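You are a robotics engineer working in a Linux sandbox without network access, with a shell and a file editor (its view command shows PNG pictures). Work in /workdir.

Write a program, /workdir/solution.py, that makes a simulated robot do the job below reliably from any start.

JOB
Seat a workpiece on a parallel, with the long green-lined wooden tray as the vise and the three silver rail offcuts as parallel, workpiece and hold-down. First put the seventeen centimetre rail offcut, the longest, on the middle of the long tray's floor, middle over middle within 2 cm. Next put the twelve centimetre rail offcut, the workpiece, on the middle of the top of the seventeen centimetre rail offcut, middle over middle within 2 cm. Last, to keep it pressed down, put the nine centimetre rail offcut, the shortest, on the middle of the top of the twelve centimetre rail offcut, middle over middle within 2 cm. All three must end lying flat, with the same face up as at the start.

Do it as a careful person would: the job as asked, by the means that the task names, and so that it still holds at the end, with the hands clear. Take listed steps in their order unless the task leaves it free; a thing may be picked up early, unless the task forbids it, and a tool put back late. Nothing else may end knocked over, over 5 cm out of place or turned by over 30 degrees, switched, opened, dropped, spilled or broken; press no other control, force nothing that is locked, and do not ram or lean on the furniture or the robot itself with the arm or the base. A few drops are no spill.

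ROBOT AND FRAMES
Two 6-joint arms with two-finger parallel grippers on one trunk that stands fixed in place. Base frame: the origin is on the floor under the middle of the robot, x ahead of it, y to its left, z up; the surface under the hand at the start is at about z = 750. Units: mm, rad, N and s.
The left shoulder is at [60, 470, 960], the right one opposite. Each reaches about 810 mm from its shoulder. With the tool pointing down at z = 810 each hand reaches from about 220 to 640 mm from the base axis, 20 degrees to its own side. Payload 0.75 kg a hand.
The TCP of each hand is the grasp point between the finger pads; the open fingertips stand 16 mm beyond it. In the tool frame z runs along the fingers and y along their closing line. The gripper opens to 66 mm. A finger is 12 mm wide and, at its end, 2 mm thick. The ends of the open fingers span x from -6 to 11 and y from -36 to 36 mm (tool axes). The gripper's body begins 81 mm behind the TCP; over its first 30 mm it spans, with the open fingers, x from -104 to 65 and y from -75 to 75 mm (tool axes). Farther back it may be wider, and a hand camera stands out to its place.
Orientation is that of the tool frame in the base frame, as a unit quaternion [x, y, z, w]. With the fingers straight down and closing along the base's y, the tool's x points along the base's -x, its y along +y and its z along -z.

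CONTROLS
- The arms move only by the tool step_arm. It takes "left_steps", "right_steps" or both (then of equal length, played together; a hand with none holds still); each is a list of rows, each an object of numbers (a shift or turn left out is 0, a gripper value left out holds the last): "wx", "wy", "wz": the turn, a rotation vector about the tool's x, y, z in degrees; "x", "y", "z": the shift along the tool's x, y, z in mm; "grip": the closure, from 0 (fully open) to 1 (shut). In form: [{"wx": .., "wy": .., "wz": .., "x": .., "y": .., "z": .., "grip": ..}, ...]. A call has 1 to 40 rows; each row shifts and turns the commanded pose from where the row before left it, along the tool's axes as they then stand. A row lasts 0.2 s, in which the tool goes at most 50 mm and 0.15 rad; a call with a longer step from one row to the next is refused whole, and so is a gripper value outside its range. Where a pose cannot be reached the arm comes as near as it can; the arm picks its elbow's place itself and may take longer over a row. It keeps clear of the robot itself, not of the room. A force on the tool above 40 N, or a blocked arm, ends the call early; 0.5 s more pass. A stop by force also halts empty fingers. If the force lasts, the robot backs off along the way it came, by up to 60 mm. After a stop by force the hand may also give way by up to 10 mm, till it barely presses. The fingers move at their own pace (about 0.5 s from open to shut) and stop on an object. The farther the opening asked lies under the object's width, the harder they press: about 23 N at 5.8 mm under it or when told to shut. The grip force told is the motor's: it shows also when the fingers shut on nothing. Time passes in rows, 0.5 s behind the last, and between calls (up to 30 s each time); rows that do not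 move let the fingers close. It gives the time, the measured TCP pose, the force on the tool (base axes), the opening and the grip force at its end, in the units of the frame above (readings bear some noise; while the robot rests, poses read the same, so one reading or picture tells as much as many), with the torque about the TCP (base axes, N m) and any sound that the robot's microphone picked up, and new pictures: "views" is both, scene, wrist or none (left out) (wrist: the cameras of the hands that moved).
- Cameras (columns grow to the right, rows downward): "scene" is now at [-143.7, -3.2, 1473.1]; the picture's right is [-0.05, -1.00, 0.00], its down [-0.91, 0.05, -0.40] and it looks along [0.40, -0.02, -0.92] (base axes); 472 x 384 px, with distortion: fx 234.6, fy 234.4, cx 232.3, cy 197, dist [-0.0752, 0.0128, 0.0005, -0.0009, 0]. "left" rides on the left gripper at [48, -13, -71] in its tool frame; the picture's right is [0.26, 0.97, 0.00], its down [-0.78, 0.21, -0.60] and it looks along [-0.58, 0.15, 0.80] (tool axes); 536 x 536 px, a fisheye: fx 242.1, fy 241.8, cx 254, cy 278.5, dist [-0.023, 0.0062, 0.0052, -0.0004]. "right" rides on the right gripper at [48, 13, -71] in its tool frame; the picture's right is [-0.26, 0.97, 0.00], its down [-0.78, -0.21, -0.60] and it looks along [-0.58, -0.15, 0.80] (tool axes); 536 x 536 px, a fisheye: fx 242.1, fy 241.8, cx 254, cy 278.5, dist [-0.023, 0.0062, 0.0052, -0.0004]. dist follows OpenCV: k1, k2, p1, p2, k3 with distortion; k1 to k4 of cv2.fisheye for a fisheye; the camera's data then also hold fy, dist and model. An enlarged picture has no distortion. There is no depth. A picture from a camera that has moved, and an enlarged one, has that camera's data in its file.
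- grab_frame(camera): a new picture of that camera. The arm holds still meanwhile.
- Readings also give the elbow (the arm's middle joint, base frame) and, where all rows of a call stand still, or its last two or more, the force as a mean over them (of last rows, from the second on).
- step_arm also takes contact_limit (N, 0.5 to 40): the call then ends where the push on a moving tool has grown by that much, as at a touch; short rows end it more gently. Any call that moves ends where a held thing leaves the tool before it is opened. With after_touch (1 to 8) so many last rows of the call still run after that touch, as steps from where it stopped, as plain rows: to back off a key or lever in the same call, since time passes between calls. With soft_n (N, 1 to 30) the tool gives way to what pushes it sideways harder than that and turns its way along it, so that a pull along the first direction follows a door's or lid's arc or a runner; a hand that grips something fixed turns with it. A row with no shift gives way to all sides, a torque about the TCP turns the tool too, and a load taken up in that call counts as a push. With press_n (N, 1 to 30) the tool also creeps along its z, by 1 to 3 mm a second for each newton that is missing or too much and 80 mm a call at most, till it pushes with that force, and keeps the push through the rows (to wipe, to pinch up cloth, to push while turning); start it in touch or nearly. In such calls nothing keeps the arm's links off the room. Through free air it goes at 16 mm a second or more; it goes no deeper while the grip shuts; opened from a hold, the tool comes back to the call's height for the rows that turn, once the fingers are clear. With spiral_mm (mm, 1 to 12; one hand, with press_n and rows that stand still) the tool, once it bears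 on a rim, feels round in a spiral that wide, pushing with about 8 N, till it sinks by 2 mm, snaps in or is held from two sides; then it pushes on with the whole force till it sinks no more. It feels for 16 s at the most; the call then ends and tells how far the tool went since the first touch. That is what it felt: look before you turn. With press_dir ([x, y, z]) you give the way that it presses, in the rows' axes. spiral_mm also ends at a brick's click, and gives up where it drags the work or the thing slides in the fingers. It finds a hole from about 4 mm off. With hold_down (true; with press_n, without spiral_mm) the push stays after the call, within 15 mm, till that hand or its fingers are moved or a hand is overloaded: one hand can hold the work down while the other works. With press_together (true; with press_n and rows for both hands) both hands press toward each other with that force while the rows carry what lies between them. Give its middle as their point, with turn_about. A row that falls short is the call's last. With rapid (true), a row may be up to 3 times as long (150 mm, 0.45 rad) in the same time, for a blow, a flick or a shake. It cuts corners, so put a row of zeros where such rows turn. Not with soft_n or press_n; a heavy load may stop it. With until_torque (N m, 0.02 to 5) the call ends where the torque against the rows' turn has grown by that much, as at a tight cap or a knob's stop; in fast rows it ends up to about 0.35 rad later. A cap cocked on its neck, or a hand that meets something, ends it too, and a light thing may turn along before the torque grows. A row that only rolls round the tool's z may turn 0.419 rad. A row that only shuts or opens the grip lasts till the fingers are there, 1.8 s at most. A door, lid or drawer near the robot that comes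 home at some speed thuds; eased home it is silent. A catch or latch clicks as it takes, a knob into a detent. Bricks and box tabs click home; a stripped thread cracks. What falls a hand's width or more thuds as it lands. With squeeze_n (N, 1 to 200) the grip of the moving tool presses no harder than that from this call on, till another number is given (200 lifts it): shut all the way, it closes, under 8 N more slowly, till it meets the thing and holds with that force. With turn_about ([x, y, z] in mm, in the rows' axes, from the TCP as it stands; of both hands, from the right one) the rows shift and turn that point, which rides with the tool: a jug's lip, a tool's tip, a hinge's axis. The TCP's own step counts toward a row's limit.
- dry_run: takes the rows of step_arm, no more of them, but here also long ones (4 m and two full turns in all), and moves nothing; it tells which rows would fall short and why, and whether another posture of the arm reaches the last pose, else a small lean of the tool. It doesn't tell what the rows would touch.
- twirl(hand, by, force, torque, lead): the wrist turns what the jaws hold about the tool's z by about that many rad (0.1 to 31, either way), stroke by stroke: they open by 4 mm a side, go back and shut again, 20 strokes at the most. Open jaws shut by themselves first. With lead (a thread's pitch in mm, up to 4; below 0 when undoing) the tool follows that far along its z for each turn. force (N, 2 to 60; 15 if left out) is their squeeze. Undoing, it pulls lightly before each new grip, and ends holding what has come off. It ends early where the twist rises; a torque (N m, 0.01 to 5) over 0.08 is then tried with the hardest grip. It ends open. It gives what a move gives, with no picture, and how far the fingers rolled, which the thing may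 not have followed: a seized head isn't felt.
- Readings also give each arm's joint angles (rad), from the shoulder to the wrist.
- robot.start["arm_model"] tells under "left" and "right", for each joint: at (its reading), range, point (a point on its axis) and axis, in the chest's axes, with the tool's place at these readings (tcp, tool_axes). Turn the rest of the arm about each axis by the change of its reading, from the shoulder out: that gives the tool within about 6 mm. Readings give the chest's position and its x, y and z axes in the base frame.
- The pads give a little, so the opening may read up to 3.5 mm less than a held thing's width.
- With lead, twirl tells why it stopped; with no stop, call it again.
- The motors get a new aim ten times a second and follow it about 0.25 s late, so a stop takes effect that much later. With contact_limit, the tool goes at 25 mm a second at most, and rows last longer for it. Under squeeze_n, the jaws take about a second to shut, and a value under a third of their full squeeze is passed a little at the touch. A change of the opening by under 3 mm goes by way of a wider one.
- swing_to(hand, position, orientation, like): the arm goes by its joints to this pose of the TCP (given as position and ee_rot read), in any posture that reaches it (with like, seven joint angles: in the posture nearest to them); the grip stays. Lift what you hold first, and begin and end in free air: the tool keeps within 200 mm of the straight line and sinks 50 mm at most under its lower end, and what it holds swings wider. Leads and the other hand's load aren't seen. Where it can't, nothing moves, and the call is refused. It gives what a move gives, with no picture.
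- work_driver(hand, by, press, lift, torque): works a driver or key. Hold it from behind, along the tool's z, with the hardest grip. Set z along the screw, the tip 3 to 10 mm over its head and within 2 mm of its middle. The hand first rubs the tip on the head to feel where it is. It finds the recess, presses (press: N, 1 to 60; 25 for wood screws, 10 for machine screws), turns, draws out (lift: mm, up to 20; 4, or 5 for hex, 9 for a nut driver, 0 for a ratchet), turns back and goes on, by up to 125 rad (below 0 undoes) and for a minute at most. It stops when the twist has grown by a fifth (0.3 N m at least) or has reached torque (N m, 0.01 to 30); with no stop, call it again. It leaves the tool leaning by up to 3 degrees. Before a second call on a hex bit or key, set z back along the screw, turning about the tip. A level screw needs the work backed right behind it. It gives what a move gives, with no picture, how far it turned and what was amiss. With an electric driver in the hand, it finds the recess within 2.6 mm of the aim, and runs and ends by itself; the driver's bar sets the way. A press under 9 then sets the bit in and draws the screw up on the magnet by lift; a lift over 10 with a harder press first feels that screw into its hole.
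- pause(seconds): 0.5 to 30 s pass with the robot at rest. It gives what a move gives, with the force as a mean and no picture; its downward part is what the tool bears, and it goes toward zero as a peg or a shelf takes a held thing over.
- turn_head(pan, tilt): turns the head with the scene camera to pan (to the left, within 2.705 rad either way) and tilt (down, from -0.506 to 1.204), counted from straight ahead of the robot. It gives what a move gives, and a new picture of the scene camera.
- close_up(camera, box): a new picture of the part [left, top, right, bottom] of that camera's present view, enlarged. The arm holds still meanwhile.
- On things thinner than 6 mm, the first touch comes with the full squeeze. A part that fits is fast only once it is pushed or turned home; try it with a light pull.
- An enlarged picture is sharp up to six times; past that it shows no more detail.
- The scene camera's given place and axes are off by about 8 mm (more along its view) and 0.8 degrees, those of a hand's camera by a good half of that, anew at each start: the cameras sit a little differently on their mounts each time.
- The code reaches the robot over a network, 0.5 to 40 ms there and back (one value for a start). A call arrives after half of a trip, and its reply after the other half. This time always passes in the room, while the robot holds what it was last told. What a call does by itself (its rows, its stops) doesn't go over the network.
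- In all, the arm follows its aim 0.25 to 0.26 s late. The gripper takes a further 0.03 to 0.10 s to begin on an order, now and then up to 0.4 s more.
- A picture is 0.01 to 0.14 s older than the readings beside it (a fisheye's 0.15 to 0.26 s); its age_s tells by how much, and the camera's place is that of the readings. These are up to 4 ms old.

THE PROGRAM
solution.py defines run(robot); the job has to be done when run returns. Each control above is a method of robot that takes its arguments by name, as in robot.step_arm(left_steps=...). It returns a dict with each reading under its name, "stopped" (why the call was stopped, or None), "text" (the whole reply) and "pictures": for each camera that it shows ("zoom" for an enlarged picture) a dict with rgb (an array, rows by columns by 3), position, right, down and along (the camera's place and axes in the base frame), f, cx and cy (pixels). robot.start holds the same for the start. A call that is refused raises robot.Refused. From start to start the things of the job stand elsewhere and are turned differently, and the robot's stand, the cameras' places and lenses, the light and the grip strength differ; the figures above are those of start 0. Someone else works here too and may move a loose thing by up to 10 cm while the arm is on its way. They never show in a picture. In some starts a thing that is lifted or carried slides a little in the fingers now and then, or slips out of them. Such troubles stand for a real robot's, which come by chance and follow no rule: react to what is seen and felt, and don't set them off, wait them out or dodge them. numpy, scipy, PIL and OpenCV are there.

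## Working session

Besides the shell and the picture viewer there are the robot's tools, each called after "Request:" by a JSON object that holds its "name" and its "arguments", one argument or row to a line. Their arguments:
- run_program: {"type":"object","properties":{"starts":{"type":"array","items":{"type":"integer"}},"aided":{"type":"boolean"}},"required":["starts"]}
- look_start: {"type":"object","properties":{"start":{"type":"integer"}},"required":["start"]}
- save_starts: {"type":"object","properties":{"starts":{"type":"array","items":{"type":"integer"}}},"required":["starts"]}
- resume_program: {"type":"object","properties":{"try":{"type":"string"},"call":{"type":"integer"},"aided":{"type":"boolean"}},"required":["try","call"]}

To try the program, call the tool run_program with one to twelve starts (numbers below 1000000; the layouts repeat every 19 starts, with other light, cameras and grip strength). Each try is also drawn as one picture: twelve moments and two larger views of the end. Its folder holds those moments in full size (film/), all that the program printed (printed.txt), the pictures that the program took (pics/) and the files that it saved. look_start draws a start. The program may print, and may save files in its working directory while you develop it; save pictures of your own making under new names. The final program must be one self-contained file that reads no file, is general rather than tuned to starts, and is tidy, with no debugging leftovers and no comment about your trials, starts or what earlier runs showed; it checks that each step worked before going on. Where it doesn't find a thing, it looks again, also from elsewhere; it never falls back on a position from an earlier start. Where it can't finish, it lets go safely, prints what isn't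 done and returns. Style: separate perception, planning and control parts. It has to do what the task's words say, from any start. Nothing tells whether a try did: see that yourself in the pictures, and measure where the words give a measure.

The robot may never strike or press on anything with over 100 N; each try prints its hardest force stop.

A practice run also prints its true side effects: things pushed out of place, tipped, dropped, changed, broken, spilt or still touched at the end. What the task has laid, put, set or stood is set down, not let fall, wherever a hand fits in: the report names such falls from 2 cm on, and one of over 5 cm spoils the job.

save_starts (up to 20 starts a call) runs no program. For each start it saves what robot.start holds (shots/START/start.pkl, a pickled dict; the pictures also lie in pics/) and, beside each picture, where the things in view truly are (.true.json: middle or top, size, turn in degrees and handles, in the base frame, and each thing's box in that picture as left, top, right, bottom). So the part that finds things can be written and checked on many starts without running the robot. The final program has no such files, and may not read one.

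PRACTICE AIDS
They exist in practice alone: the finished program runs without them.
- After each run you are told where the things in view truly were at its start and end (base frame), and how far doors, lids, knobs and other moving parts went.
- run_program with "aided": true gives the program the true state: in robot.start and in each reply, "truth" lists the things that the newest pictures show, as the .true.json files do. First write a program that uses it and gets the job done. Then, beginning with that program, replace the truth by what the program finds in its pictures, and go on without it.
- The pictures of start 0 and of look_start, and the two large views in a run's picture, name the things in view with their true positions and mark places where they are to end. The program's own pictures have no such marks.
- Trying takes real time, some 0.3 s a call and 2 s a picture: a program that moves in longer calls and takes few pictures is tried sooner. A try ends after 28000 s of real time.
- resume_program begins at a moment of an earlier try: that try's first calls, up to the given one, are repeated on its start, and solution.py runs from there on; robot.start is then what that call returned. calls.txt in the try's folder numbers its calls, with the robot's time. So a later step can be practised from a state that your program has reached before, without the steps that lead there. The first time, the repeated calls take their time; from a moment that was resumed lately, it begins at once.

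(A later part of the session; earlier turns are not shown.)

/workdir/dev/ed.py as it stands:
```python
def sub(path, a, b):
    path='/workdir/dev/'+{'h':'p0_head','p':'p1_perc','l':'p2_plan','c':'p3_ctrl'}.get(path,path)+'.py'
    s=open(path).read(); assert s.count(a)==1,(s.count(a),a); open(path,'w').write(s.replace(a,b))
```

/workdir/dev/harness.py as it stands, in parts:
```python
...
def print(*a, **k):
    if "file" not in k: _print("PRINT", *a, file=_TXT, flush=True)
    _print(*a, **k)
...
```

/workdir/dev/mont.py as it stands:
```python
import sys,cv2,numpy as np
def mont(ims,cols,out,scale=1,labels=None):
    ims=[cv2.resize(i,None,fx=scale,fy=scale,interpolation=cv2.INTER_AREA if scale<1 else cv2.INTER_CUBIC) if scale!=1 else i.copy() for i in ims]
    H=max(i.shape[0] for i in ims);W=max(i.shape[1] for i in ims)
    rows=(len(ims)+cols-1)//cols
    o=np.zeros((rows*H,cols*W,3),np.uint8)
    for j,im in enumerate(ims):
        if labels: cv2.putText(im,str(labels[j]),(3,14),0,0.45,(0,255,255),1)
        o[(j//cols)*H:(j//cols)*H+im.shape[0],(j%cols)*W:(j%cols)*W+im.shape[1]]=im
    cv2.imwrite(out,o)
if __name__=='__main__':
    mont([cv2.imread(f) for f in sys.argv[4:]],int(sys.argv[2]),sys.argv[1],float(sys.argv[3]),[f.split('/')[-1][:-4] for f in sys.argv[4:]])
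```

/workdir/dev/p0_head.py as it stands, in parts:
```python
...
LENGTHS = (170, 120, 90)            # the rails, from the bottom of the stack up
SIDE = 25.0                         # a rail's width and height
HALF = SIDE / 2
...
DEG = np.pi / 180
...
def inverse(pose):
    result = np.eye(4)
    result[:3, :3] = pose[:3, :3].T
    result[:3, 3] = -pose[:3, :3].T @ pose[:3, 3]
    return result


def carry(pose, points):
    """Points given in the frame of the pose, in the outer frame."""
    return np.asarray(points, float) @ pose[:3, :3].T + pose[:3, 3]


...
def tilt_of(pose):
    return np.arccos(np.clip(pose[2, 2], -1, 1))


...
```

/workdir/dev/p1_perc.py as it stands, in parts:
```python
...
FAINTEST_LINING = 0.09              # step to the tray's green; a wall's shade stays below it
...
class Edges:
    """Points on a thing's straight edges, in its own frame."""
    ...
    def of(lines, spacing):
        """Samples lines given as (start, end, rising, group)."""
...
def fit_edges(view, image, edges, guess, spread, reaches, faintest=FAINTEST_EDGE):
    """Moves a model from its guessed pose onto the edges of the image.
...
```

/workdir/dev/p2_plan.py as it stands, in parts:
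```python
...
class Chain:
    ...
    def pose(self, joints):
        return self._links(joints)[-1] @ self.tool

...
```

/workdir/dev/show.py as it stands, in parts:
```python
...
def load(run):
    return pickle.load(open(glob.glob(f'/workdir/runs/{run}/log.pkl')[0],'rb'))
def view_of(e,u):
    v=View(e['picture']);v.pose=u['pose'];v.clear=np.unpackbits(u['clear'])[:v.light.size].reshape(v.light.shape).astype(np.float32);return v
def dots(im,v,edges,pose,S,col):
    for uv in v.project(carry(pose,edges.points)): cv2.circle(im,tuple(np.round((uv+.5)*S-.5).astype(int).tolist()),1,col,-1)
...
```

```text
truly, at the end (base frame, mm): seventeen centimetre rail offcut middle [446.0, -42.0, 768.0], turned 0.0 degrees; capture tray top [444.0, -42.0, 755.0], turned -1.0 degrees; twelve centimetre rail offcut middle [448.0, -41.0, 793.0], turned -1.0 degrees; nine centimetre rail offcut middle [446.0, -43.0, 818.0], turned 0.0 degrees; weighing tray middle [430.0, 320.0, 758.0], turned -90.0 degrees; clock reset button middle [521.0, -387.0, 771.0], slid to -0.0 (shut 0.0, open 3.0); clock rocker middle [569.0, -370.0, 813.0], turned to -6.0 degrees (shut -6.0, open 6.0); chess clock middle [563.0, -370.0, 779.0], turned -90.0 degrees; eraser middle [515.0, -235.0, 756.0], turned -15.0 degrees; kitchen scale tare button middle [564.0, 265.0, 769.0], slid to -0.0 (shut 0.0, open 2.0); battery lid middle [610.0, -370.0, 778.0], turned to -0.0 degrees (shut 0.0, open 88.0); sponge middle [550.0, 165.0, 766.0]; kitchen scale middle [650.0, 320.0, 759.0], turned -90.0 degrees
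truly, parts that move: clock minutes button slides from 0 (shut) to 3 (open) mm: -0 at the start, -0 to -0 on the way, -0 at the end; clock start button slides from 0 (shut) to 3 (open) mm: -0 at the start, -0 to -0 on the way, -0 at the end; clock reset button slides from 0 (shut) to 3 (open) mm: -0 at the start, -0 to -0 on the way, -0 at the end; clock rocker turns from -6 (shut) to 6 (open) degrees: -6 at the start, -6 to -6 on the way, -6 at the end; clock power switch slides from 0 (shut) to 14 (open) mm: 14 at the start, 14 to 14 on the way, 14 at the end; battery lid turns from 0 (shut) to 88 (open) degrees: -0 at the start, -0 to -0 on the way, -0 at the end; kitchen scale tare button slides from 0 (shut) to 2 (open) mm: -0 at the start, -0 to -0 on the way, -0 at the end; battery lid catch slides from 0 (shut) to 9 (open) mm: 0 at the start, 0 to 0 on the way, 0 at the end
Setback: the right arm was stopped (stopped in row 3 (right hand): the held thing left the tool; the commanded pose is now the measured one).
The three rails are stacked in the middle of the tray.
Not confirmed: that a rail which fell has the same face up; its faces look alike.
170r-5 120r5 120r5 90l30 calls 154 pics 35 t 252 real 308

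start 48: the program ran to its end; ended at 336 s after 215 calls; force stops 0; side effects: none; picture: runs/025_start48/film.png
truly, at the start (base frame, mm): seventeen centimetre rail offcut middle [300.0, 1.0, 763.0], turned 0.0 degrees; capture tray top [469.0, 74.0, 755.0], turned -3.0 degrees; twelve centimetre rail offcut middle [433.0, -310.0, 763.0], turned -90.0 degrees; nine centimetre rail offcut middle [297.0, 158.0, 763.0], turned -90.0 degrees; capture tray middle [469.0, 74.0, 758.0], turned -3.0 degrees; score card middle [610.0, 10.0, 750.0], turned -86.0 degrees; eraser middle [565.0, -85.0, 756.0], turned -15.0 degrees; clock rocker middle [619.0, -220.0, 813.0], turned to -6.0 degrees (shut -6.0, open 6.0); sponge middle [600.0, 315.0, 766.0]; chess clock middle [613.0, -220.0, 779.0], turned -90.0 degrees; pencil middle [685.0, 10.0, 754.0], turned -96.0 degrees; rubber stamp middle [720.0, 140.0, 789.0], turned -80.0 degrees; battery lid middle [660.0, -220.0, 778.0], turned to -0.0 degrees (shut 0.0, open 88.0)
truly, at the end (base frame, mm): seventeen centimetre rail offcut middle [471.0, 71.0, 768.0], turned -3.0 degrees; capture tray top [469.0, 74.0, 755.0], turned -3.0 degrees; twelve centimetre rail offcut middle [472.0, 70.0, 793.0], turned -3.0 degrees; nine centimetre rail offcut middle [474.0, 70.0, 818.0], turned -5.0 degrees; weighing tray middle [480.0, 470.0, 758.0], turned -90.0 degrees; sponge middle [600.0, 315.0, 766.0]; kitchen scale tare button middle [614.0, 415.0, 769.0], slid to -0.0 (shut 0.0, open 2.0); clock rocker middle [619.0, -220.0, 813.0], turned to -6.0 degrees (shut -6.0, open 6.0); black king middle [658.0, -513.0, 834.0], turned -96.0 degrees; chess clock middle [613.0, -220.0, 779.0], turned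 -90.0 degrees; clock minutes button middle [571.0, -159.0, 771.0], slid to -0.0 (shut 0.0, open 3.0)
truly, parts that move: clock rocker turns from -6 (shut) to 6 (open) degrees: -6 at the start, -6 to -6 on the way, -6 at the end; battery lid turns from 0 (shut) to 88 (open) degrees: -0 at the start, -0 to -0 on the way, -0 at the end; clock power switch slides from 0 (shut) to 14 (open) mm: 14 at the start, 14 to 14 on the way, 14 at the end; clock reset button slides from 0 (shut) to 3 (open) mm: -0 at the start, -0 to -0 on the way, -0 at the end; clock start button slides from 0 (shut) to 3 (open) mm: -0 at the start, -0 to -0 on the way, -0 at the end; clock minutes button slides from 0 (shut) to 3 (open) mm: -0 at the start, -0 to -0 on the way, -0 at the end; kitchen scale tare button slides from 0 (shut) to 2 (open) mm: -0 at the start, -0 to -0 on the way, -0 at the end; ink pad lid turns from 0 (shut) to 130 (open) degrees: -0 at the start, -0 to -0 on the way, -0 at the end
Setback: something holds the right hand up.
The three rails are stacked in the middle of the tray.
170l5 120r0relay 120r0relay 120l10 90l10 calls 215 pics 56 t 336 real 372

start 49: the program ran to its end; ended at 219 s after 141 calls; force stops 0; side effects: none; picture: runs/025_start49/film.png
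truly, at the start (base frame, mm): seventeen centimetre rail offcut middle [232.0, 87.0, 763.0], turned 0.0 degrees; capture tray top [368.0, -45.0, 755.0], turned -163.0 degrees; twelve centimetre rail offcut middle [383.0, -283.0, 763.0], turned -90.0 degrees; nine centimetre rail offcut middle [292.0, 246.0, 763.0], turned -90.0 degrees; capture tray middle [368.0, -45.0, 758.0], turned -163.0 degrees; eraser middle [515.0, -135.0, 756.0], turned -15.0 degrees; clock minutes button middle [521.0, -209.0, 771.0], slid to -0.0 (shut 0.0, open 3.0); clock start button middle [521.0, -248.0, 771.0], slid to -0.0 (shut 0.0, open 3.0); sponge middle [550.0, 265.0, 766.0]; clock rocker middle [569.0, -270.0, 813.0], turned to -6.0 degrees (shut -6.0, open 6.0); clock reset button middle [521.0, -287.0, 771.0], slid to -0.0 (shut 0.0, open 3.0); score card middle [560.0, -40.0, 750.0], turned -86.0 degrees; weighing tray middle [430.0, 420.0, 758.0], turned -90.0 degrees; chess clock middle [563.0, -270.0, 779.0], turned -90.0 degrees; kitchen scale tare button middle [564.0, 365.0, 769.0], slid to -0.0 (shut 0.0, open 2.0); clock power switch middle [521.0, -335.0, 772.0], slid to 14.0 (shut 0.0, open 14.0)
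truly, at the end (base frame, mm): seventeen centimetre rail offcut middle [369.0, -44.0, 768.0], turned 17.0 degrees; capture tray top [368.0, -45.0, 755.0], turned -163.0 degrees; twelve centimetre rail offcut middle [369.0, -41.0, 793.0], turned 18.0 degrees; nine centimetre rail offcut middle [369.0, -42.0, 818.0], turned 17.0 degrees; weighing tray middle [430.0, 420.0, 758.0], turned -90.0 degrees; clock reset button middle [521.0, -287.0, 771.0], slid to -0.0 (shut 0.0, open 3.0); clock rocker middle [569.0, -270.0, 813.0], turned to -6.0 degrees (shut -6.0, open 6.0); kitchen scale tare button middle [564.0, 365.0, 769.0], slid to -0.0 (shut 0.0, open 2.0); clock start button middle [521.0, -248.0, 771.0], slid to -0.0 (shut 0.0, open 3.0); sponge middle [550.0, 265.0, 766.0]; clock minutes button middle [521.0, -209.0, 771.0], slid to -0.0 (shut 0.0, open 3.0); chess clock middle [563.0, -270.0, 779.0], turned -90.0 degrees; black king middle [608.0, -563.0, 834.0], turned -96.0 degrees; battery lid middle [610.0, -270.0, 778.0], turned to -0.0 degrees (shut 0.0, open 88.0); eraser middle [515.0, -135.0, 756.0], turned -15.0 degrees; kitchen scale middle [650.0, 420.0, 759.0], turned -90.0 degrees
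truly, parts that move: clock minutes button slides from 0 (shut) to 3 (open) mm: -0 at the start, -0 to -0 on the way, -0 at the end; clock start button slides from 0 (shut) to 3 (open) mm: -0 at the start, -0 to -0 on the way, -0 at the end; clock rocker turns from -6 (shut) to 6 (open) degrees: -6 at the start, -6 to -6 on the way, -6 at the end; clock reset button slides from 0 (shut) to 3 (open) mm: -0 at the start, -0 to -0 on the way, -0 at the end; kitchen scale tare button slides from 0 (shut) to 2 (open) mm: -0 at the start, -0 to -0 on the way, -0 at the end; clock power switch slides from 0 (shut) to 14 (open) mm: 14 at the start, 14 to 14 on the way, 14 at the end; battery lid catch slides from 0 (shut) to 9 (open) mm: 0 at the start, 0 to 0 on the way, 0 at the end; battery lid turns from 0 (shut) to 88 (open) degrees: -0 at the start, -0 to -0 on the way, -0 at the end
Setback: the rail is not seen under the hand.
The three rails are stacked in the middle of the tray.
170r5 120r0 120r0 90l10 calls 141 pics 38 t 219 real 277
```

```bash
cd /workdir; ls runs/025_start38 runs/025_start38/film | head -40; ls runs/025_start38/pics | tail -4; tail -3 runs/025_start38/calls.txt | cut -c1-200; grep -v '^   [cd]' runs/025_start40/trace.txt | cut -c1-150 | sed -n '/PLAN 90/,$p' | head -120
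```

```text
runs/025_start38:
calls.txt
film
film.png
fr.pkl
log.pkl
pics
printed.txt
solution.py
trace.txt

runs/025_start38/film:
00_0s.png
01_15s.png
02_43s.png
03_62s.png
04_82s.png
05_102s.png
06_131s.png
07_158s.png
08_188s.png
09_223s.png
10_280s.png
11_311s.png
189_left.json
189_left.png
200_left.json
200_left.png
168 308.1 s step_arm
169 310.2 s swing_to
170 311.3 s step_arm
PLAN 90 left pitch 0 lean 0 [421.8 184.2 767.1] h-1.5 p0.0 -> [379.3  43.2 762.5] h-92.5 p0.0
  #30 find [90] 90 [422.9 177.8 765.6] h-1.8 p0.6 
  #31 find [90] 90 [423.5 178.1 766.6] h-1.8 p-0.9 
  #32 find [90] 90 [424.1 178.5 765.9] h178.0 p-0.3 
  #33 trackH 90 [423.7 176.7 806.2] h-2.3 p-0.8 d [ 0.1 -0.6  1.4] si1.00/0.5 sl0.95/1.0 fr1.00/0.9 ba1.00/1.0 
     held [ 2.6 -0.6  8.2] h0.2 p-1.0
  #34 trackH 90 [379.1  43.9 803.3] h-92.3 p-0.5 d [-0.3  1.1 -0.3] si1.00/0.5 sl1.00/1.0 fr1.00/1.0 ba1.00/1.0 
     held [2.9 0.5 8.4] h-0.0 p-1.5
  #34 tray [476.  -21.2 755. ] h88.1 p0.0 tilt [-3.9 -4.9] rise -24.8 si0.72/0.42 en0.80/0.62 
PRINT Setback: nothing bears the rail where it should rest.
  #35 tray None si0.01/1.00 en0.78/1.00 
  #35 tray [493.9 -13.4 755. ] h89.1 p0.0 tilt [1.8 3.2] rise 1.0 si1.00/1.00 en1.00/0.95 
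  #35 trackS 120 [496.  -16.7 792.3] h89.4 p-0.0 d [-1.8 -4.1 -0.2] si1.00/1.0 sl1.00/1.0 fr1.00/1.0 ba1.00/1.0 
  #36 tray [496.9 -11.8 755. ] h87.3 p0.0 tilt [-2.4 -4.4] rise -8.2 si0.98/1.00 en0.27/1.00 
  #37 find [90] 90 [440.7 178.8 752.3] h-1.6 p-0.5 
  #39 tray [479.  -17.5 749. ] h88.4 p0.0 si0.71/1.00 en1.00/1.00 
PLAN 90 left pitch 0 lean 0 [440.7 178.8 762.5] h-1.6 p0.0 -> [396.3  83.  762.5] h-92.7 p0.0
  #42 find [90] 90 [431.3 173.  751.4] h-2.1 p3.7 
  #43 find [90] 90 [430.7 172.9 752. ] h-2.2 p4.1 
  #44 find [90] 90 [428.8 173.6 752.3] h-2.1 p4.2 
  #45 find [90] 
  #45 trackH 90 [427.2 173.7 752.2] h-2.2 p4.3 d [-1.6  0.1 -0.1] si0.97/0.9 sl1.00/1.0 fr1.00/1.0 ba1.00/1.0 
  #46 trackH 90 [426.3 173.3 804.5] h-3.1 p4.9 d [-0.3 -0.   0.3] si1.00/0.5 sl0.98/1.0 fr1.00/1.0 ba1.00/1.0 
     held [ 5.9 -0.   8.7] h0.6 p5.1
  #47 trackH 90 [397.4  83.1 803.4] h-92.9 p0.6 d [ 0.2  0.9 -0.8] si1.00/0.5 sl1.00/1.0 fr1.00/1.0 ba1.00/1.0 
     held [5.6 0.8 9.5] h0.7 p6.0
  #47 tray [483.3 -16.5 755. ] h89.9 p0.0 tilt [-9.4 -9. ] rise -37.1 si0.83/0.41 en0.22/0.72 
PRINT Setback: nothing bears the rail where it should rest.
  #48 tray [497.5 -13.9 755. ] h89.0 p0.0 tilt [2.3 2.2] rise -0.3 si1.00/0.95 en1.00/1.00 
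  #48 trackS 120 [498.2 -17.6 792.6] h89.1 p0.0 d [-2.2 -2.8  0.1] si1.00/1.0 sl0.98/1.0 fr1.00/1.0 ba1.00/1.0 
  #49 tray [517.5  -0.1 755. ] h87.1 p0.0 tilt [ -3.4 -11.3] rise -29.0 si0.90/1.00 en0.12/0.92 
  #50 find [90] 
  #51 find [90] 90 [471.8 169.3 748. ] h172.2 p-0.7 
  #53 tray [479.  -17.5 749. ] h88.4 p0.0 si0.71/1.00 en1.00/1.00 
PLAN 90 left pitch 0 lean 0 [471.8 169.3 762.5] h-7.8 p0.0 -> [415.7  65.2 762.5] h87.1 p0.0
  #56 find [90] 
  #56 trackL 90 [444.3 167.7 727.8] h-7.0 p1.5 d [-27.   -5.2 -34.7] si0.86/1.0 sl1.00/1.0 fr0.00/1.0 ba1.00/1.0 
PRINT Setback: the rail lies elsewhere now.
  #57 find [90] 
  #58 find [90] 90 [474.2 168.6 740.5] h172.5 p-1.3 
  #60 tray [479.  -17.5 748.9] h88.4 p0.0 si0.71/1.00 en1.00/1.00 
PLAN 90 left pitch 0 lean 0 [474.2 168.6 762.5] h-7.5 p0.0 -> [415.7  65.2 762.5] h87.1 p0.0
  #63 find [90] 
  #63 trackL 90 None d None si0.33/1.0 sl0.67/1.0 fr0.00/1.0 ba0.38/1.0 
PRINT Setback: the rail is not seen under the hand.
  #65 find [90] 90 [422.7 177.  756.2] h175.1 p0.0 
  #66 find [] 
  #67 find [] 
  #68 find [90] 90 [473.6 168.3 741.6] h172.8 p-1.5 
  #70 tray [479.  -17.5 748.9] h88.4 p0.0 si0.71/1.00 en1.00/1.00 
PLAN 90 left pitch 15 lean 0 [473.6 168.3 762.5] h-7.2 p0.0 -> [414.1  35.3 762.5] h-92.9 p0.0
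  #73 find [90] 90 [444.  167.3 726.3] h173.2 p-3.0 
PRINT Setback: the rail lies elsewhere now.
  #74 find [90] 90 [474.  168.8 740.5] h172.6 p-1.1 
  #76 tray [479.1 -17.5 748.7] h88.4 p0.1 si0.71/1.00 en1.00/1.00 
PLAN 90 left pitch 15 lean 0 [474.  168.8 762.5] h-7.4 p0.0 -> [414.1  35.3 762.5] h-92.9 p0.0
  #79 find [90] 
  #79 trackL 90 None d None si0.29/1.0 sl0.57/1.0 fr0.38/1.0 ba0.00/1.0 
PRINT Setback: the rail is not seen under the hand.
  #81 find [90] 90 [422.8 177.  756.2] h175.1 p0.0 
  #82 find [] 
  #83 find [] 
  #84 find [90] 90 [470.4 168.  743.5] h173.8 p-2.5 
  #86 tray [478.9 -17.5 749. ] h88.4 p0.0 si0.71/1.00 en1.00/1.00 
PLAN 90 left pitch 0 lean 0 [470.4 168.  762.5] h-6.2 p0.0 -> [417.2  95.2 762.5] h87.1 p0.0
  #89 find [90] 
  #89 trackL 90 [444.5 167.4 728.2] h-6.9 p1.6 d [-25.6  -3.5 -34.3] si0.90/1.0 sl1.00/1.0 fr0.00/1.0 ba1.00/1.0 
PRINT Setback: the rail lies elsewhere now.
  #90 find [90] 90 [467.  169.5 731. ] h171.3 p-1.5 
  #92 tray [479.  -17.5 748.9] h88.4 p0.0 si0.71/1.00 en1.00/1.00 
PLAN 90 left pitch 0 lean 0 [467.  169.5 762.5] h-8.7 p0.0 -> [417.2  95.2 762.5] h87.1 p0.0
  #95 find [90] 
  #95 trackL 90 [443.8 167.8 728.7] h-7.1 p1.7 d [-22.7  -5.1 -33.8] si0.90/1.0 sl1.00/1.0 fr0.00/1.0 ba1.00/1.0 
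  #96 find [90] 
  #96 trackL 90 None d None si0.29/0.8 sl0.00/1.0 fr0.00/1.0 ba0.00/1.0 
PRINT Setback: the rail is not seen under the hand.
  #98 find [90] 90 [373.5 144.4 754.8] h175.3 p0.0 
  #99 find [] 
  #100 find [] 
  #101 find [90] 90 [417.8 138.1 734.2] h171.3 p-1.3 
  #103 tray [479.1 -17.5 748.8] h88.4 p0.0 si0.71/1.00 en1.00/1.00 
PLAN 90 left pitch 0 lean 0 [417.8 138.1 762.5] h-8.7 p0.0 -> [415.7  65.2 762.5] h87.1 p0.0
  #106 find [90] 
  #106 trackL 90 [394.1 135.6 728.7] h-7.1 p1.4 d [-23.   -6.1 -33.8] si0.83/1.0 sl1.00/1.0 fr0.00/1.0 ba1.00/1.0 
  #107 find [90] 
  #107 trackL 90 [386.4 135.7 727.9] h-7.3 p7.4 d [-7.7 -0.8 -0.8] si1.00/1.0 sl1.00/1.0 fr1.00/1.0 ba1.00/1.0 
  #108 find [90] 
  #108 trackL 90 [381.  136.2 728.7] h-7.5 p11.3 d [-5.3 -0.2  1.4] si1.00/1.0 sl1.00/1.0 fr1.00/1.0 ba1.00/1.0 
  #109 find [90] 
  #109 trackL 90 [381.3 135.5 729.5] h-7.5 p11.9 d [ 0.6 -0.7  0.8] si0.98/1.0 sl1.00/1.0 fr1.00/1.0 ba1.00/1.0 
  #110 find [90] 
  #110 trackH 90 [381.5 135.9 729.1] h-7.4 p11.6 d [-0.   0.4 -0.5] si0.95/0.9 sl1.00/1.0 fr0.00/1.0 ba0.00/1.0 
  #111 trackH 90 [360.  138.7 804.1] h-7.5 p0.1 d [0. 0. 0.] si0.82/0.5 sl0.95/1.0 fr0.00/1.0 ba0.00/1.0 
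     held [4.3 0.  9.5] h-0.0 p0.0
  #112 trackH 90 [415.2  65.3 799.3] h86.7 p-1.5 d [-0.   0.3 -3.8] si1.00/0.5 sl0.90/1.0 fr1.00/1.0 ba0.00/1.0 
     held [ 4.3  0.3 13.3] h0.1 p-1.8
  #112 tray None si0.00/0.31 en0.00/0.00 
  #112 tray None si0.00/0.31 en0.00/0.00 
  #112 tray [494.9 -40.2 755. ] h86.4 p0.0 tilt [-2.4 -3.2] rise -7.6 si1.00/0.31 en0.94/0.50 
  #113 tray None si0.91/1.00 en0.00/1.00 
  #113 tray [496.2 -14.3 755. ] h89.2 p0.0 tilt [1.9 2.6] rise 0.0 si1.00/1.00 en1.00/1.00 
  #114 find [90] 90 [394.1  41.1 760.2] h85.2 p1.9 
PLAN 90 right pitch 20 lean 0 [394.1  41.1 762.5] h85.2 p0.0 -> [497.  -18.  817.5] h89.3 p0.0
  #115 find [90] 90 [388.4  41.9 761.1] h85.7 p0.9 
  #116 find [90] 90 [388.3  41.4 761. ] h85.7 p0.9 
  #117 find [90] 90 [388.5  41.7 760.5] h85.8 p1.3 
  #118 trackH 90 [389.3  40.3 801.4] h86.2 p1.2 d [-0.2 -0.7 -0.2] si0.94/0.4 sl1.00/1.0 fr1.00/0.8 ba1.00/1.0 
     held [ 4.1 -0.7 10.5] h-0.3 p-18.1
  #119 trackH 90 [496.8 -89.9 839.9] h89.1 p0.1 d [-0.2  0.1  0.1] si0.94/0.4 sl0.98/1.0 fr1.00/0.8 ba1.00/1.0 
     held [ 4.3 -0.7 10.4] h-0.2 p-18.3
  #119 tray [488.9 -14.3 755. ] h89.5 p0.0 tilt [1.8 2.7] rise 1.5 si1.00/0.40 en1.00/0.50 
  #120 trackH 90 [488.9 -18.6 827.5] h89.3 p-0.2 d [-0.1  0.1  0.1] si0.72/0.4 sl1.00/1.0 fr1.00/0.8 ba0.88/1.0 
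     held [ 4.4 -0.5 10.3] h-0.0 p-18.3
  #120 tray [490.3 -14.4 755. ] h89.2 p0.0 tilt [1.8 2.7] rise 1.9 si1.00/0.65 en0.00/0.00 
  #121 trackH 90 [492.3 -16.8 828.4] h89.2 p0.1 d [0. 0. 0.] si0.94/0.4 sl1.00/1.0 fr1.00/0.8 ba1.00/1.0 
     held [ 4.4 -0.5 10.3] h-0.0 p-18.3
  #121 tray [490.4 -14.3 755. ] h89.2 p0.0 tilt [1.9 2.7] rise 1.6 si1.00/0.64 en0.00/0.00 
  #121 stub 120 missing False d [1.9 1.4 0.4] si0.99/0.4 sl0.27/0.1 fr0.00/0.0 ba0.67/1.0 len 43
  #122 tray [494.1 -11.3 755. ] h89.0 p0.0 tilt [1.8 1.3] rise 0.7 si1.00/1.00 en0.79/0.95 
  #122 trackS 90 [493.5 -16.7 817. ] h88.2 p-0.1 d [-1.7  1.3 -0.5] si0.98/1.0 sl0.83/1.0 fr1.00/1.0 ba1.00/1.0 
```

```bash
cd /workdir; grep -v '^   [cd]' runs/025_start40/trace.txt | cut -c1-150 | grep -B8 -m1 'PLAN 90'; python dev/show.py 025_start40 1 24 25 34 36 47 49
```

```text
  #22 tray [490.2 -14.4 755. ] h89.3 p0.0 tilt [1.8 2.5] rise 1.7 si1.00/0.66 en0.00/0.00 
  #22 stub 170 missing False d [ 2.6 -0.6 -0.3] si1.00/0.1 sl1.00/0.1 fr0.00/0.0 ba1.00/1.0 len 23
  #23 tray [493.3 -11.9 755. ] h89.2 p0.0 tilt [1.8 1.1] rise 0.7 si1.00/0.95 en0.79/0.98 
  #23 trackS 120 [492.6 -14.6 792. ] h89.4 p-0.0 d [-1.2 -1.3 -0.5] si0.95/1.0 sl1.00/1.0 fr1.00/1.0 ba1.00/1.0 
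  #24 fingers [ 9.8 -3.7  0.1]
  #24 tray [481.7 -21.3 755. ] h87.5 p0.0 tilt [-2.4  1. ] rise 5.8 si1.00/1.00 en1.00/0.92 
  #25 find [90] 90 [421.8 184.2 767.1] h-1.5 p-1.3 
  #27 tray [479.  -17.5 748.9] h88.4 p0.0 si0.71/1.00 en1.00/1.00 
PLAN 90 left pitch 0 lean 0 [421.8 184.2 767.1] h-1.5 p0.0 -> [379.3  43.2 762.5] h-92.5 p0.0
```

View /workdir/dev/a.png

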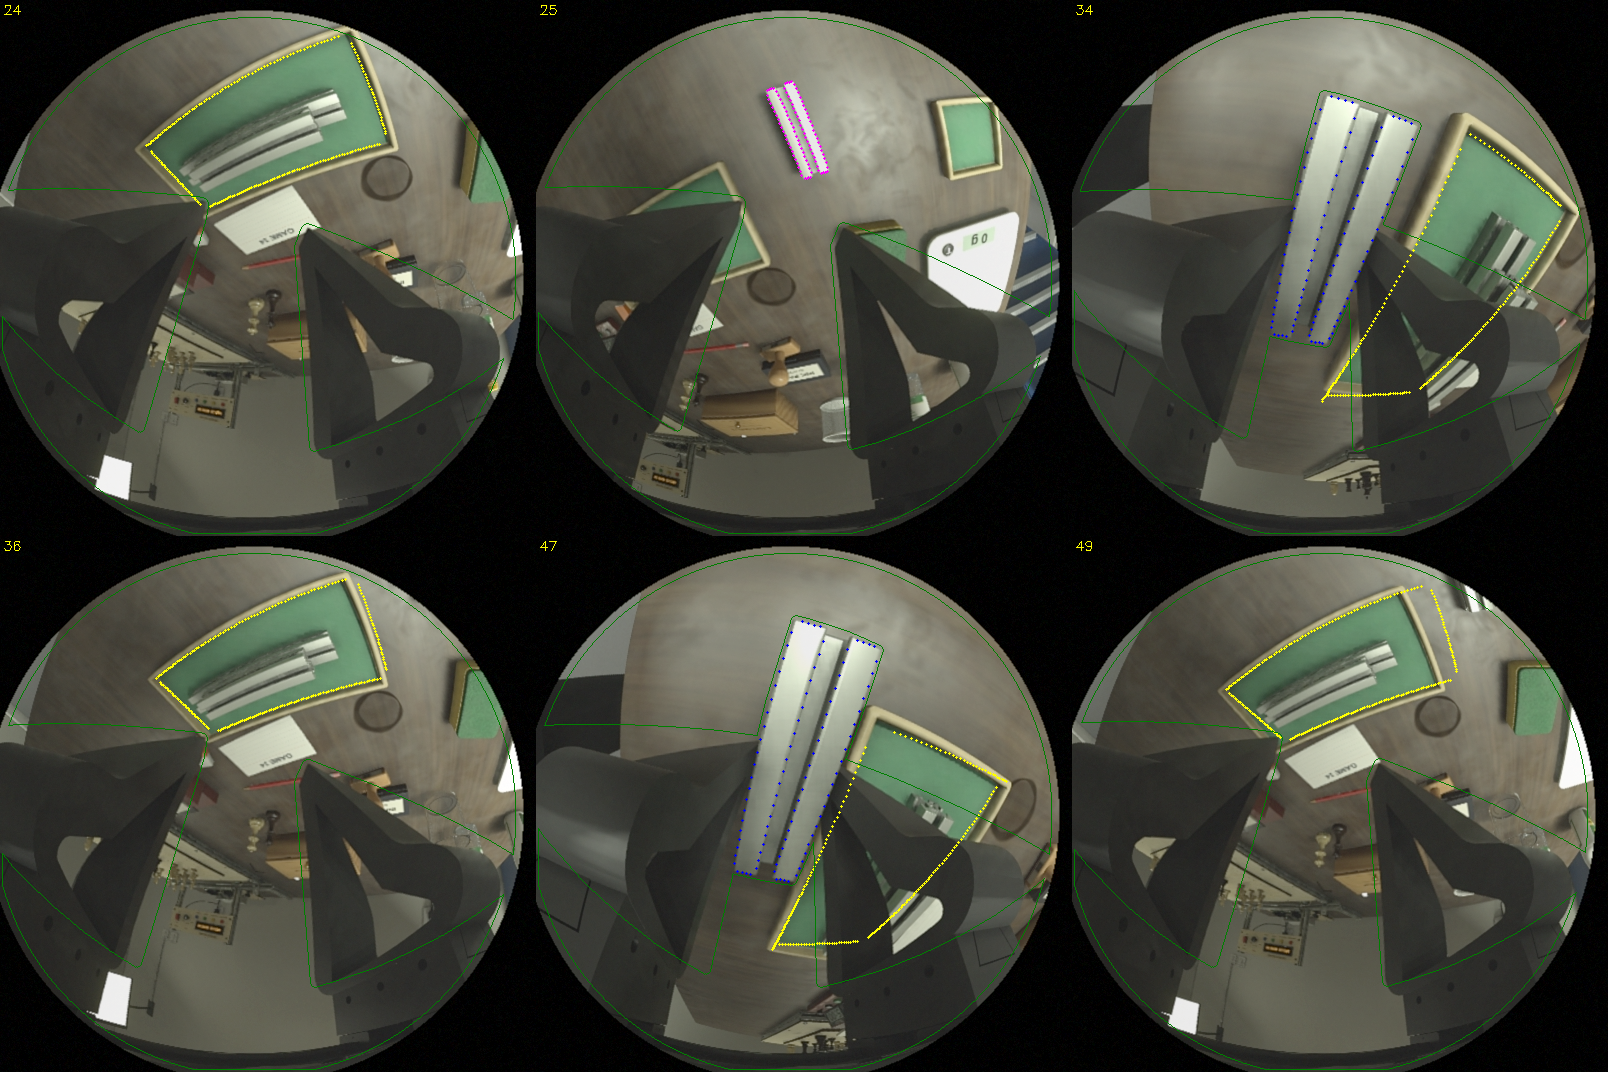

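```bash
cd /workdir; cat > dev/traystat.py <<'E'
import re,glob,sys,numpy as np
rows=[]
for f in sorted(glob.glob('/workdir/runs/0[12]*/trace.txt')):
    run=f.split('/')[-2]
    if int(run[:3])<int(sys.argv[1]): continue
    side=None;prev={};held=-1;relay=False
    for l in open(f):
        m=re.match(r'   c\d+ t\d+ ([lr]) at',l)
        if m: side=m.group(1)
        m=re.match(r'  #(\d+) trackH',l)
        if m: held=int(m.group(1))
        if l.startswith('PLAN'):
            z=re.findall(r'\[([^\]]*)\]',l)[-1].split()[-1]; relay=float(z)<765
        m=re.match(r'  #(\d+) tray \[.*?\] h\S+ p\S+ tilt \[(.*?)\] rise (\S+) si(\S+)/(\S+) en(\S+)/(\S+)',l)
        if m:
            t=np.array(m.group(2).split(),float);r=float(m.group(3));s=[float(m.group(i)) for i in (4,5,6,7)]
            p=prev.get(side); prev[side]=(t,r)
            n=int(m.group(1)); kind='free' if n!=held else 'relay' if relay else 'held'
            rows.append((run,n,side,kind,t,r,None if p is None else np.linalg.norm(t-p[0]),None if p is None else r-p[1],s))
print(len(rows))
for kind in('free','held','relay'):
    R=[r for r in rows if r[3]==kind and r[6] is not None]
    print(kind,len(R),'dtilt',np.percentile([r[6] for r in R],[50,90,99]).round(1),'drise',np.percentile([abs(r[7]) for r in R],[50,90,99]).round(1))
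print('abs tilt',np.percentile([np.linalg.norm(r[4]) for r in rows],[50,90,99]).round(1),'rise',np.percentile([r[5] for r in rows],[1,10,50,90,99]).round(1))
for r in rows:
    s=r[8]
    if (r[6] is not None and (r[6]>3 or abs(r[7])>6)) or s[0]<0.8 or (s[3]>0.15 and s[2]<0.6):
        print(r[0],r[1],r[2],r[3],r[4],r[5],'d',None if r[6] is None else (round(r[6],1),round(r[7],1)),s)
E
python dev/traystat.py 17 | sed 's/np.float64//g'
```

```text
883
free 401 dtilt [0.4 1.1 2.1] drise [0.4 1.2 5.6]
held 350 dtilt [0.2 0.9 1.6] drise [0.3 1.5 3.8]
relay 25 dtilt [1.3 8.1 9.5] drise [ 2.4 26.3 30.2]
abs tilt [2.7 4.3 5.9] rise [-11.6  -6.   -1.2   6.2  11. ]
018_start35 14 r free [-0.6  3.8] -3.7 d ((0.3), -0.5) [0.74, 1.0, 1.0, 0.81]
018_start35 15 r free [-0.6  4.2] -3.1 d ((0.4), 0.6) [0.74, 1.0, 0.96, 0.75]
018_start35 28 r free [-0.3  3.9] -3.7 d ((0.2), 0.1) [0.74, 1.0, 0.98, 0.75]
018_start35 29 r free [-0.3  3.9] -3.4 d ((0.0), 0.3) [0.74, 1.0, 0.96, 0.73]
018_start35 42 r free [-0.5  3.9] -3.7 d ((0.5), 0.1) [0.74, 1.0, 0.98, 0.73]
018_start35 43 r free [-0.4  3.9] -3.6 d ((0.1), 0.1) [0.74, 1.0, 0.96, 0.78]
018_start35 55 r free [-0.4  4.2] -3.8 d ((0.6), -0.4) [0.73, 1.0, 1.0, 0.72]
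018_start35 56 r free [-0.5  4.2] -3.1 d ((0.1), 0.7) [0.74, 1.0, 0.96, 0.75]
018_start35 68 r free [-0.4  4. ] -3.8 d ((0.3), -0.1) [0.73, 1.0, 0.96, 0.73]
018_start35 69 r free [-0.5  4. ] -3.6 d ((0.1), 0.2) [0.74, 1.0, 0.96, 0.75]
019_start21 19 r held [2.3 2.5] -4.8 d ((0.7), -0.8) [0.78, 0.35, 1.0, 0.17]
020_start21 73 r relay [1.1 2.6] -3.4 d ((1.8), 2.1) [0.79, 0.56, 1.0, 0.62]
020_start25 18 r free [-1.2  0.8] -2.5 d ((1.1), -2.1) [0.56, 0.81, 1.0, 0.83]
022_start15 80 r relay [-4.8  8.8] 25.8 d ((8.1), 23.3) [0.74, 0.6, 0.89, 0.56]
024_start28 46 l free [-0.6 -1.8] 3.7 d ((0.6), -0.2) [1.0, 0.96, 0.53, 0.5]
024_start29 25 r relay [-3.  -3.7] 17.2 d ((3.0), 12.4) [0.65, 0.49, 0.91, 0.7]
025_start40 34 l relay [-3.9 -4.9] -24.8 d ((6.1), -30.6) [0.72, 0.42, 0.8, 0.62]
025_start40 36 l free [-2.4 -4.4] -8.2 d ((1.6), 16.6) [0.98, 1.0, 0.27, 1.0]
025_start40 47 l relay [-9.4 -9. ] -37.1 d ((8.4), -28.9) [0.83, 0.41, 0.22, 0.72]
025_start40 49 l free [ -3.4 -11.3] -29.0 d ((6.4), 8.1) [0.9, 1.0, 0.12, 0.92]
025_start40 112 l relay [-2.4 -3.2] -7.6 d ((8.2), 21.4) [1.0, 0.31, 0.94, 0.5]
025_start41 52 l relay [1.6 1.2] 16.0 d ((3.9), 11.2) [0.96, 0.39, 0.69, 0.66]
025_start44 76 l relay [ -3.7 -10. ] -36.5 d ((9.8), -28.3) [0.61, 0.58, 0.3, 0.67]
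025_start44 78 l free [ 1.1 -2.7] -12.0 d ((8.7), 24.5) [0.99, 1.0, 1.0, 1.0]
025_start44 89 l relay [ 1.6 -2.7] -8.4 d ((0.5), 3.6) [0.54, 0.38, 1.0, 0.61]
025_start48 24 r relay [-5.7  3.2] 16.7 d ((7.7), 21.1) [0.84, 0.35, 0.22, 0.56]
025_start48 26 r free [-0.9 -2.5] -3.2 d ((7.5), -19.9) [0.99, 0.92, 1.0, 0.77]
025_start48 36 r relay [-4.   1.6] 9.3 d ((5.1), 12.5) [0.91, 0.39, 0.5, 0.59]
```

```bash
cd /workdir/dev; mkdir -p old/v8; cp p[0-3]_*.py old/v8/; cat > /tmp/e.py <<'E'
from ed import sub
sub('p','''def tray_edges(eye):
    """The border of the green as seen from eye (tray frame): a wall's foot, or the rim's top."""
''','''def behind_stack(points, eye, rails):
    """Which points (tray frame) a stack of so many rails hides from eye, or nearly so."""
    hidden = np.zeros(len(points), bool)
    for (level, length), part in product(enumerate(LENGTHS[:rails]), np.linspace(0, 1.2, 7)):
        share = ((level + part) * SIDE - points[:, 2:]) / (eye[2] - points[:, 2:])
        x, y, _ = np.abs(points + share * (eye - points)).T
        hidden |= (x < length / 2 + 7) & (y < HALF + 7)
    return hidden


def tray_edges(eye, rails):
    """The border of the green as seen from eye (tray frame): a wall's foot, or the rim's top."""
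''')
sub('p','''    return Edges.of(lines, 3.0)
''','''    edges = Edges.of(lines, 3.0)
    return edges.without(behind_stack(edges.points, eye, rails))
''')
sub('p','''    def in_view(self, view, pose):''','''    def without(self, dropped):
        return Edges(*(field[~dropped] for field in astuple(self)))

    def in_view(self, view, pose):''')
sub('h','import dataclass, replace','import astuple, dataclass, replace')
E
PYTHONPATH=. python /tmp/e.py
cat > t24.py <<'E'
# refit all logged hand-camera tray fits with the stack modelled
import sys,re,os
from show import *
out=[]
for f in sorted(glob.glob('/workdir/runs/0[12]*/trace.txt')):
    run=f.split('/')[-2]
    if int(run[:3])<20 or not os.path.exists(f.replace('trace.txt','log.pkl')): continue
    L=load(run); lines=open(f).read().split('\n'); level=0; relay=False; info={}
    for l in lines:
        if l.startswith('PLAN'):
            level=LENGTHS.index(int(l.split()[1])); relay=float(re.findall(r'\[([^\]]*)\]',l)[-1].split()[-1])<765
        m=re.match(r'  #(\d+) (\w+)',l)
        if m:
            n=int(m.group(1)); d=info.setdefault(n,dict(level=level,held=False,relay=relay))
            if m.group(2)=='trackH': d['held']=True
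            if m.group(2)=='trackS' and 'None d' not in l: level=LENGTHS.index(int(l.split()[2]))+1
    last=-5
    for n,e in enumerate(L):
        U=[u for u in e['uses'] if u['kind']=='tray']
        if not U or e['picture'].get('model')!='fisheye': continue
        d=info[n]; hover=d['held'] and last==n-1 and not d['relay']; last=n if d['held'] else -5
        u=U[0]; v=view_of(e,u); g=u['guess']
        rails=d['level'] if d['held'] else min(d['level']+1,3)
        kind='hover' if hover else 'free' if not d['held'] else 'relay' if d['relay'] else 'held'
        slack=(3,.7*DEG) if hover else (8,3*DEG)
        spread=(30 if kind in('free','held') else .5),30,slack[0],slack[1],slack[1],10*DEG
        res=[]
        for r in (0,rails):
            ed=tray_edges(carry(inverse(g),v.pose[:3,3]),r)
            ft=fit_edges(v,v.green-v.red,ed,g,spread,(10,6,3,2),FAINTEST_LINING)
            res.append(dict(d=(inverse(g)@ft.pose)[:3,3],tilt=np.degrees(tilt_of(ft.pose)),su=ft.support,sh=ft.shown,pose=ft.pose))
        out.append((run,n,kind,rails,res,u['result'] is not None))
pickle.dump(out,open('/tmp/t24.pkl','wb'));print(len(out))
E
time python t24.py
cat > t24b.py <<'E'
import pickle,numpy as np
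np.set_printoptions(precision=1,suppress=True)
O=pickle.load(open('/tmp/t24.pkl','rb'))
def s(r): return f"d{r['d']} t{r['tilt']:.1f} si{r['su'].get('side',0):.2f}/{r['sh'].get('side',0):.2f} en{r['su'].get('end',0):.2f}/{r['sh'].get('end',0):.2f}"
for k in('free','held','hover','relay'):
    R=[o for o in O if o[2]==k and o[5]]
    print(k,len(R),[np.percentile([o[4][i]['su']['side'] for o in R],[1,5,25]).round(2).tolist() for i in(0,1)],'move',np.percentile([np.linalg.norm(o[4][0]['d']-o[4][1]['d']) for o in R],[50,90,99]))
for o in O:
    a,b=o[4]
    if o[2]=='relay' or (o[5] and (b['su']['side']<.85 or b['sh'].get('end',0)>.1 and b['su']['end']<.7)) or 'end' not in b['su']: print(o[0][1:],o[1],o[2],o[3],'|',s(b),'| was',a['d'],f"{a['tilt']:.1f}",o[5])
E
python t24b.py
```

```text
584
free 278 [[0.85, 0.98, 1.0], [0.84, 0.98, 1.0]] move [0.  0.1 3.3]
held 100 [[0.99, 1.0, 1.0], [0.99, 1.0, 1.0]] move [0. 0. 0.]
hover 130 [[1.0, 1.0, 1.0], [1.0, 1.0, 1.0]] move [0. 0. 0.]
relay 16 [[0.62, 0.64, 0.81], [0.57, 0.72, 0.88]] move [0.1 2.2 5.6]
20_start21 47 relay 2 | d[-0.  -3.2  3.5] t0.6 si0.90/0.61 en0.96/0.98 | was [-0.1 -3.2  3.5] 0.6 True
20_start21 73 relay 2 | d[  0.7 -21.2  -4.8] t10.8 si0.15/0.43 en1.00/0.70 | was [  0.6 -16.5  -5.1] 10.7 False
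20_start25 18 free 1 | d[ 0.2 -4.1  1.1] t1.0 si0.56/0.81 en1.00/0.83 | was [ 0.2 -4.1  1.1] 1.0 True
22_start13 11 free 1 | d[ 0.1  1.5 -0.3] t0.6 si0.82/0.99 en1.00/0.98 | was [ 0.1  1.5 -0.3] 0.6 True
22_start15 80 relay 1 | d[ 0.4 -0.9 -5.1] t10.0 si1.00/0.70 en1.00/0.77 | was [  0.4  -3.1 -10.7] 8.0 True
22_start22 54 relay 2 | d[-0.3  4.8  0.3] t1.0 si0.93/0.67 en0.98/0.98 | was [-0.3  4.9  0.3] 1.0 True
22_start23 66 relay 2 | d[ 0.6 -1.3 -1.4] t2.0 si0.95/0.67 en0.98/0.98 | was [ 0.6 -1.2 -1.4] 1.8 True
22_start25 53 relay 1 | d[-2.4 35.9 44.4] t18.2 si0.42/0.85 en0.68/1.00 | was [-2.4 35.8 44.4] 18.1 False
22_start25 82 relay 2 | d[-0.3  6.  -1.9] t1.2 si0.93/0.68 en0.98/0.96 | was [-0.3  5.9 -1.9] 1.2 True
24_start21 32 relay 2 | d[-0.1 -3.7  2.6] t0.5 si0.92/0.63 en0.95/0.96 | was [-0.1 -3.6  2.6] 0.5 True
24_start22 43 relay 2 | d[-0.2  5.2  0.7] t1.0 si0.93/0.71 en0.98/1.00 | was [-0.2  5.2  0.7] 1.0 True
24_start24 12 free 1 | d[1.2 0.9 1.1] t0.1 si0.85/0.85 en1.00/0.70 | was [1.2 0.9 1.1] 0.1 True
24_start24 18 free 1 | d[ 0.1 -0.4  0.2] t0.4 si0.85/0.86 en1.00/0.75 | was [ 0.1 -0.4  0.2] 0.4 True
24_start24 53 relay 2 | d[ 0.7 -1.7  0.5] t2.6 si0.92/0.65 en0.98/0.93 | was [ 0.7 -1.7  0.4] 2.6 True
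24_start25 31 relay 2 | d[-0.1  5.7 -2. ] t1.1 si0.93/0.72 en0.98/0.98 | was [-0.2  5.7 -2. ] 1.1 True
24_start29 25 relay 1 | d[ -0.4   2.3 -10.7] t2.9 si0.78/0.72 en0.91/0.98 | was [ -0.4   2.3 -10.7] 2.9 True
25_start40 34 relay 2 | d[ 0.5  7.4 22.8] t1.8 si0.53/0.60 en0.78/0.87 | was [ 0.7  8.9 19.6] 6.2 True
25_start40 36 free 3 | d[ 5.9 -2.6 -8.9] t2.7 si0.89/1.00 en0.24/1.00 | was [ -3.3  -4.7 -15.3] 1.5 True
25_start40 47 relay 2 | d[-0.6 16.  12.3] t8.4 si0.83/0.72 en0.24/1.00 | was [-0.6 16.1 12.4] 8.4 True
25_start40 49 free 3 | d[0. 0. 0.] t0.0 si0.00/0.99 en0.00/0.98 | was [ -5.8 -12.5  -6.3] 6.5 True
25_start40 112 relay 2 | d[0. 0. 0.] t0.0 si0.00/0.41 en0.00/0.00 | was [0. 0. 0.] 0.0 False
25_start41 52 relay 2 | d[ 0.6 -2.1 -2.1] t4.0 si0.96/0.62 en0.69/0.91 | was [ 0.6 -2.  -2.1] 3.9 True
25_start44 76 relay 2 | d[-0.6 14.7  7.9] t10.3 si0.81/0.74 en0.28/0.93 | was [-0.6 14.5  8.7] 9.8 True
25_start44 89 relay 2 | d[-0.5 -4.7 -7.9] t9.5 si0.60/0.45 en1.00/0.80 | was [-0.5 -4.8 -8.6] 8.8 False
25_start48 24 relay 1 | d[-0.8 -9.  -3. ] t7.9 si0.93/0.50 en0.22/0.78 | was [-0.7 -9.  -3.4] 7.6 True
25_start48 26 free 2 | d[-4.  16.1  7.4] t5.3 si1.00/0.95 en0.31/0.82 | was [-16.8  17.7  17. ] 7.4 True
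25_start48 36 relay 1 | d[-0.8 -4.6 -0.9] t5.5 si0.93/0.55 en0.47/0.83 | was [-0.9 -4.5 -1.1] 5.1 True
real	0m48.306s
user	0m46.242s
sys	0m1.258s
```

```bash
cd /workdir/dev; cat > t25.py <<'E'
from show import *
O=pickle.load(open('/tmp/t24.pkl','rb'))
ims=[];names=[]
def s(g,ft): return f"d{(inverse(g)@ft.pose)[:3,3]} t{np.degrees(tilt_of(ft.pose)):.1f} si{ft.support['side']:.2f}/{ft.shown['side']:.2f} en{ft.support['end']:.2f}/{ft.shown['end']:.2f}"
for o in O:
    if o[2]!='relay': continue
    e=load(o[0])[o[1]];u=[u for u in e['uses'] if u['kind']=='tray'][0];v=view_of(e,u);g=u['guess']
    ed=tray_edges(carry(inverse(g),v.pose[:3,3]),o[3]);txt=[]
    for z,t in((8,3),(1,.2)):
        ft=fit_edges(v,v.green-v.red,ed,g,(30,30,z,t*DEG,t*DEG,10*DEG),(10,6,3,2),FAINTEST_LINING);txt.append(s(g,ft))
    print(o[0][1:],o[1],' | '.join(txt))
    if (o[0],o[1]) in(('020_start21',73),('022_start15',80),('025_start40',34),('025_start44',76),('025_start48',24),('025_start44',89)):
        im=cv2.resize((255*(e['picture']['rgb'][...,::-1]/255)**0.7).astype(np.uint8),None,fx=1,fy=1)
        dots(im,v,ed,g,1,(0,0,255));dots(im,v,ed,ft.pose,1,(0,255,255));ims.append(im);names.append(o[1])
mont(ims,3,'/workdir/dev/a.png',1,names)
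E
python t25.py
```

```text
20_start21 47 d[-0.1 -3.3  3.5] t0.7 si0.92/0.61 en0.96/0.98 | d[-0.3 -5.   0.1] t0.0 si0.76/0.60 en0.70/0.96
20_start21 73 d[ 4.  11.   1.3] t2.1 si0.93/0.70 en1.00/0.87 | d[ 4.  11.7  0.2] t0.1 si0.80/0.71 en0.93/0.87
22_start15 80 d[ 5.7  4.3 -1.9] t1.4 si0.96/0.68 en1.00/0.79 | d[ 6.6  5.4 -0.6] t0.0 si0.94/0.68 en1.00/0.79
22_start22 54 d[-0.7  4.2 -0.4] t0.9 si0.93/0.67 en0.98/0.98 | d[-0.2  4.3  0.4] t0.1 si0.76/0.67 en0.96/0.98
22_start23 66 d[1.4 0.3 0.2] t0.6 si0.93/0.67 en0.98/0.98 | d[1.5 0.7 0.1] t0.1 si0.93/0.67 en0.98/0.98
22_start25 53 d[-10.1   1.   -2. ] t1.0 si0.96/0.68 en1.00/0.85 | d[-9.8  2.3 -0.3] t0.0 si0.95/0.70 en0.85/0.85
22_start25 82 d[-0.5  5.4 -2.4] t0.9 si0.93/0.68 en0.98/0.96 | d[-0.1  5.8 -0.4] t0.0 si0.76/0.68 en0.95/0.96
24_start21 32 d[-0.1 -3.8  2.5] t0.6 si0.92/0.65 en0.95/0.96 | d[-0.1 -4.1  1.4] t0.1 si0.94/0.65 en0.80/0.96
24_start22 43 d[-0.4  4.7  0.3] t0.9 si0.93/0.71 en0.98/1.00 | d[-0.1  4.5  0.4] t0.1 si0.81/0.71 en0.91/1.00
24_start24 53 d[ 1.4 -0.2  1.8] t1.4 si0.92/0.65 en0.98/0.93 | d[1.1 0.1 0.4] t0.1 si0.74/0.66 en1.00/0.93
24_start25 31 d[-0.3  5.4 -2.3] t0.8 si0.93/0.72 en0.98/0.98 | d[ 0.1  5.6 -0.6] t0.1 si0.76/0.72 en0.96/0.98
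24_start29 25 d[-3.2  4.8 -3.8] t0.3 si0.93/0.72 en0.98/0.98 | d[-3.8  6.1 -0.3] t0.0 si0.75/0.73 en0.67/0.98
25_start40 34 d[ 4.3 -4.8  4.8] t1.2 si0.93/0.51 en1.00/0.80 | d[ 5.  -6.7  0. ] t0.0 si0.85/0.50 en0.89/0.78
25_start40 47 d[-5.4  6.4  2.7] t5.1 si0.94/0.68 en1.00/0.98 | d[-5.5  7.9 -0.2] t0.0 si0.76/0.69 en0.96/1.00
25_start40 112 d[0. 0. 0.] t0.0 si0.00/0.41 en0.00/0.00 | d[0. 0. 0.] t0.0 si0.00/0.41 en0.00/0.00
25_start41 52 d[2.5 1.4 1.4] t0.5 si0.92/0.65 en0.98/0.91 | d[2.6 1.  0.5] t0.0 si0.94/0.63 en0.76/0.91
25_start44 76 d[-6.1  3.1 -2.3] t0.8 si0.93/0.71 en1.00/0.91 | d[-5.9  3.8 -0.4] t0.0 si0.79/0.72 en1.00/0.91
25_start44 89 d[-5.4  3.9 -3.4] t0.5 si1.00/0.22 en1.00/0.85 | d[-6.3  5.8 -0. ] t0.0 si0.67/0.23 en0.80/0.87
25_start48 24 d[-4.9 -2.   3.3] t0.2 si0.88/0.51 en0.97/0.80 | d[-4.8 -3.6  0.2] t0.0 si0.71/0.51 en0.86/0.78
25_start48 36 d[-3.3  0.4  3.7] t0.1 si0.89/0.57 en0.97/0.83 | d[-3.  -1.4  0.1] t0.0 si0.74/0.56 en0.84/0.83
```

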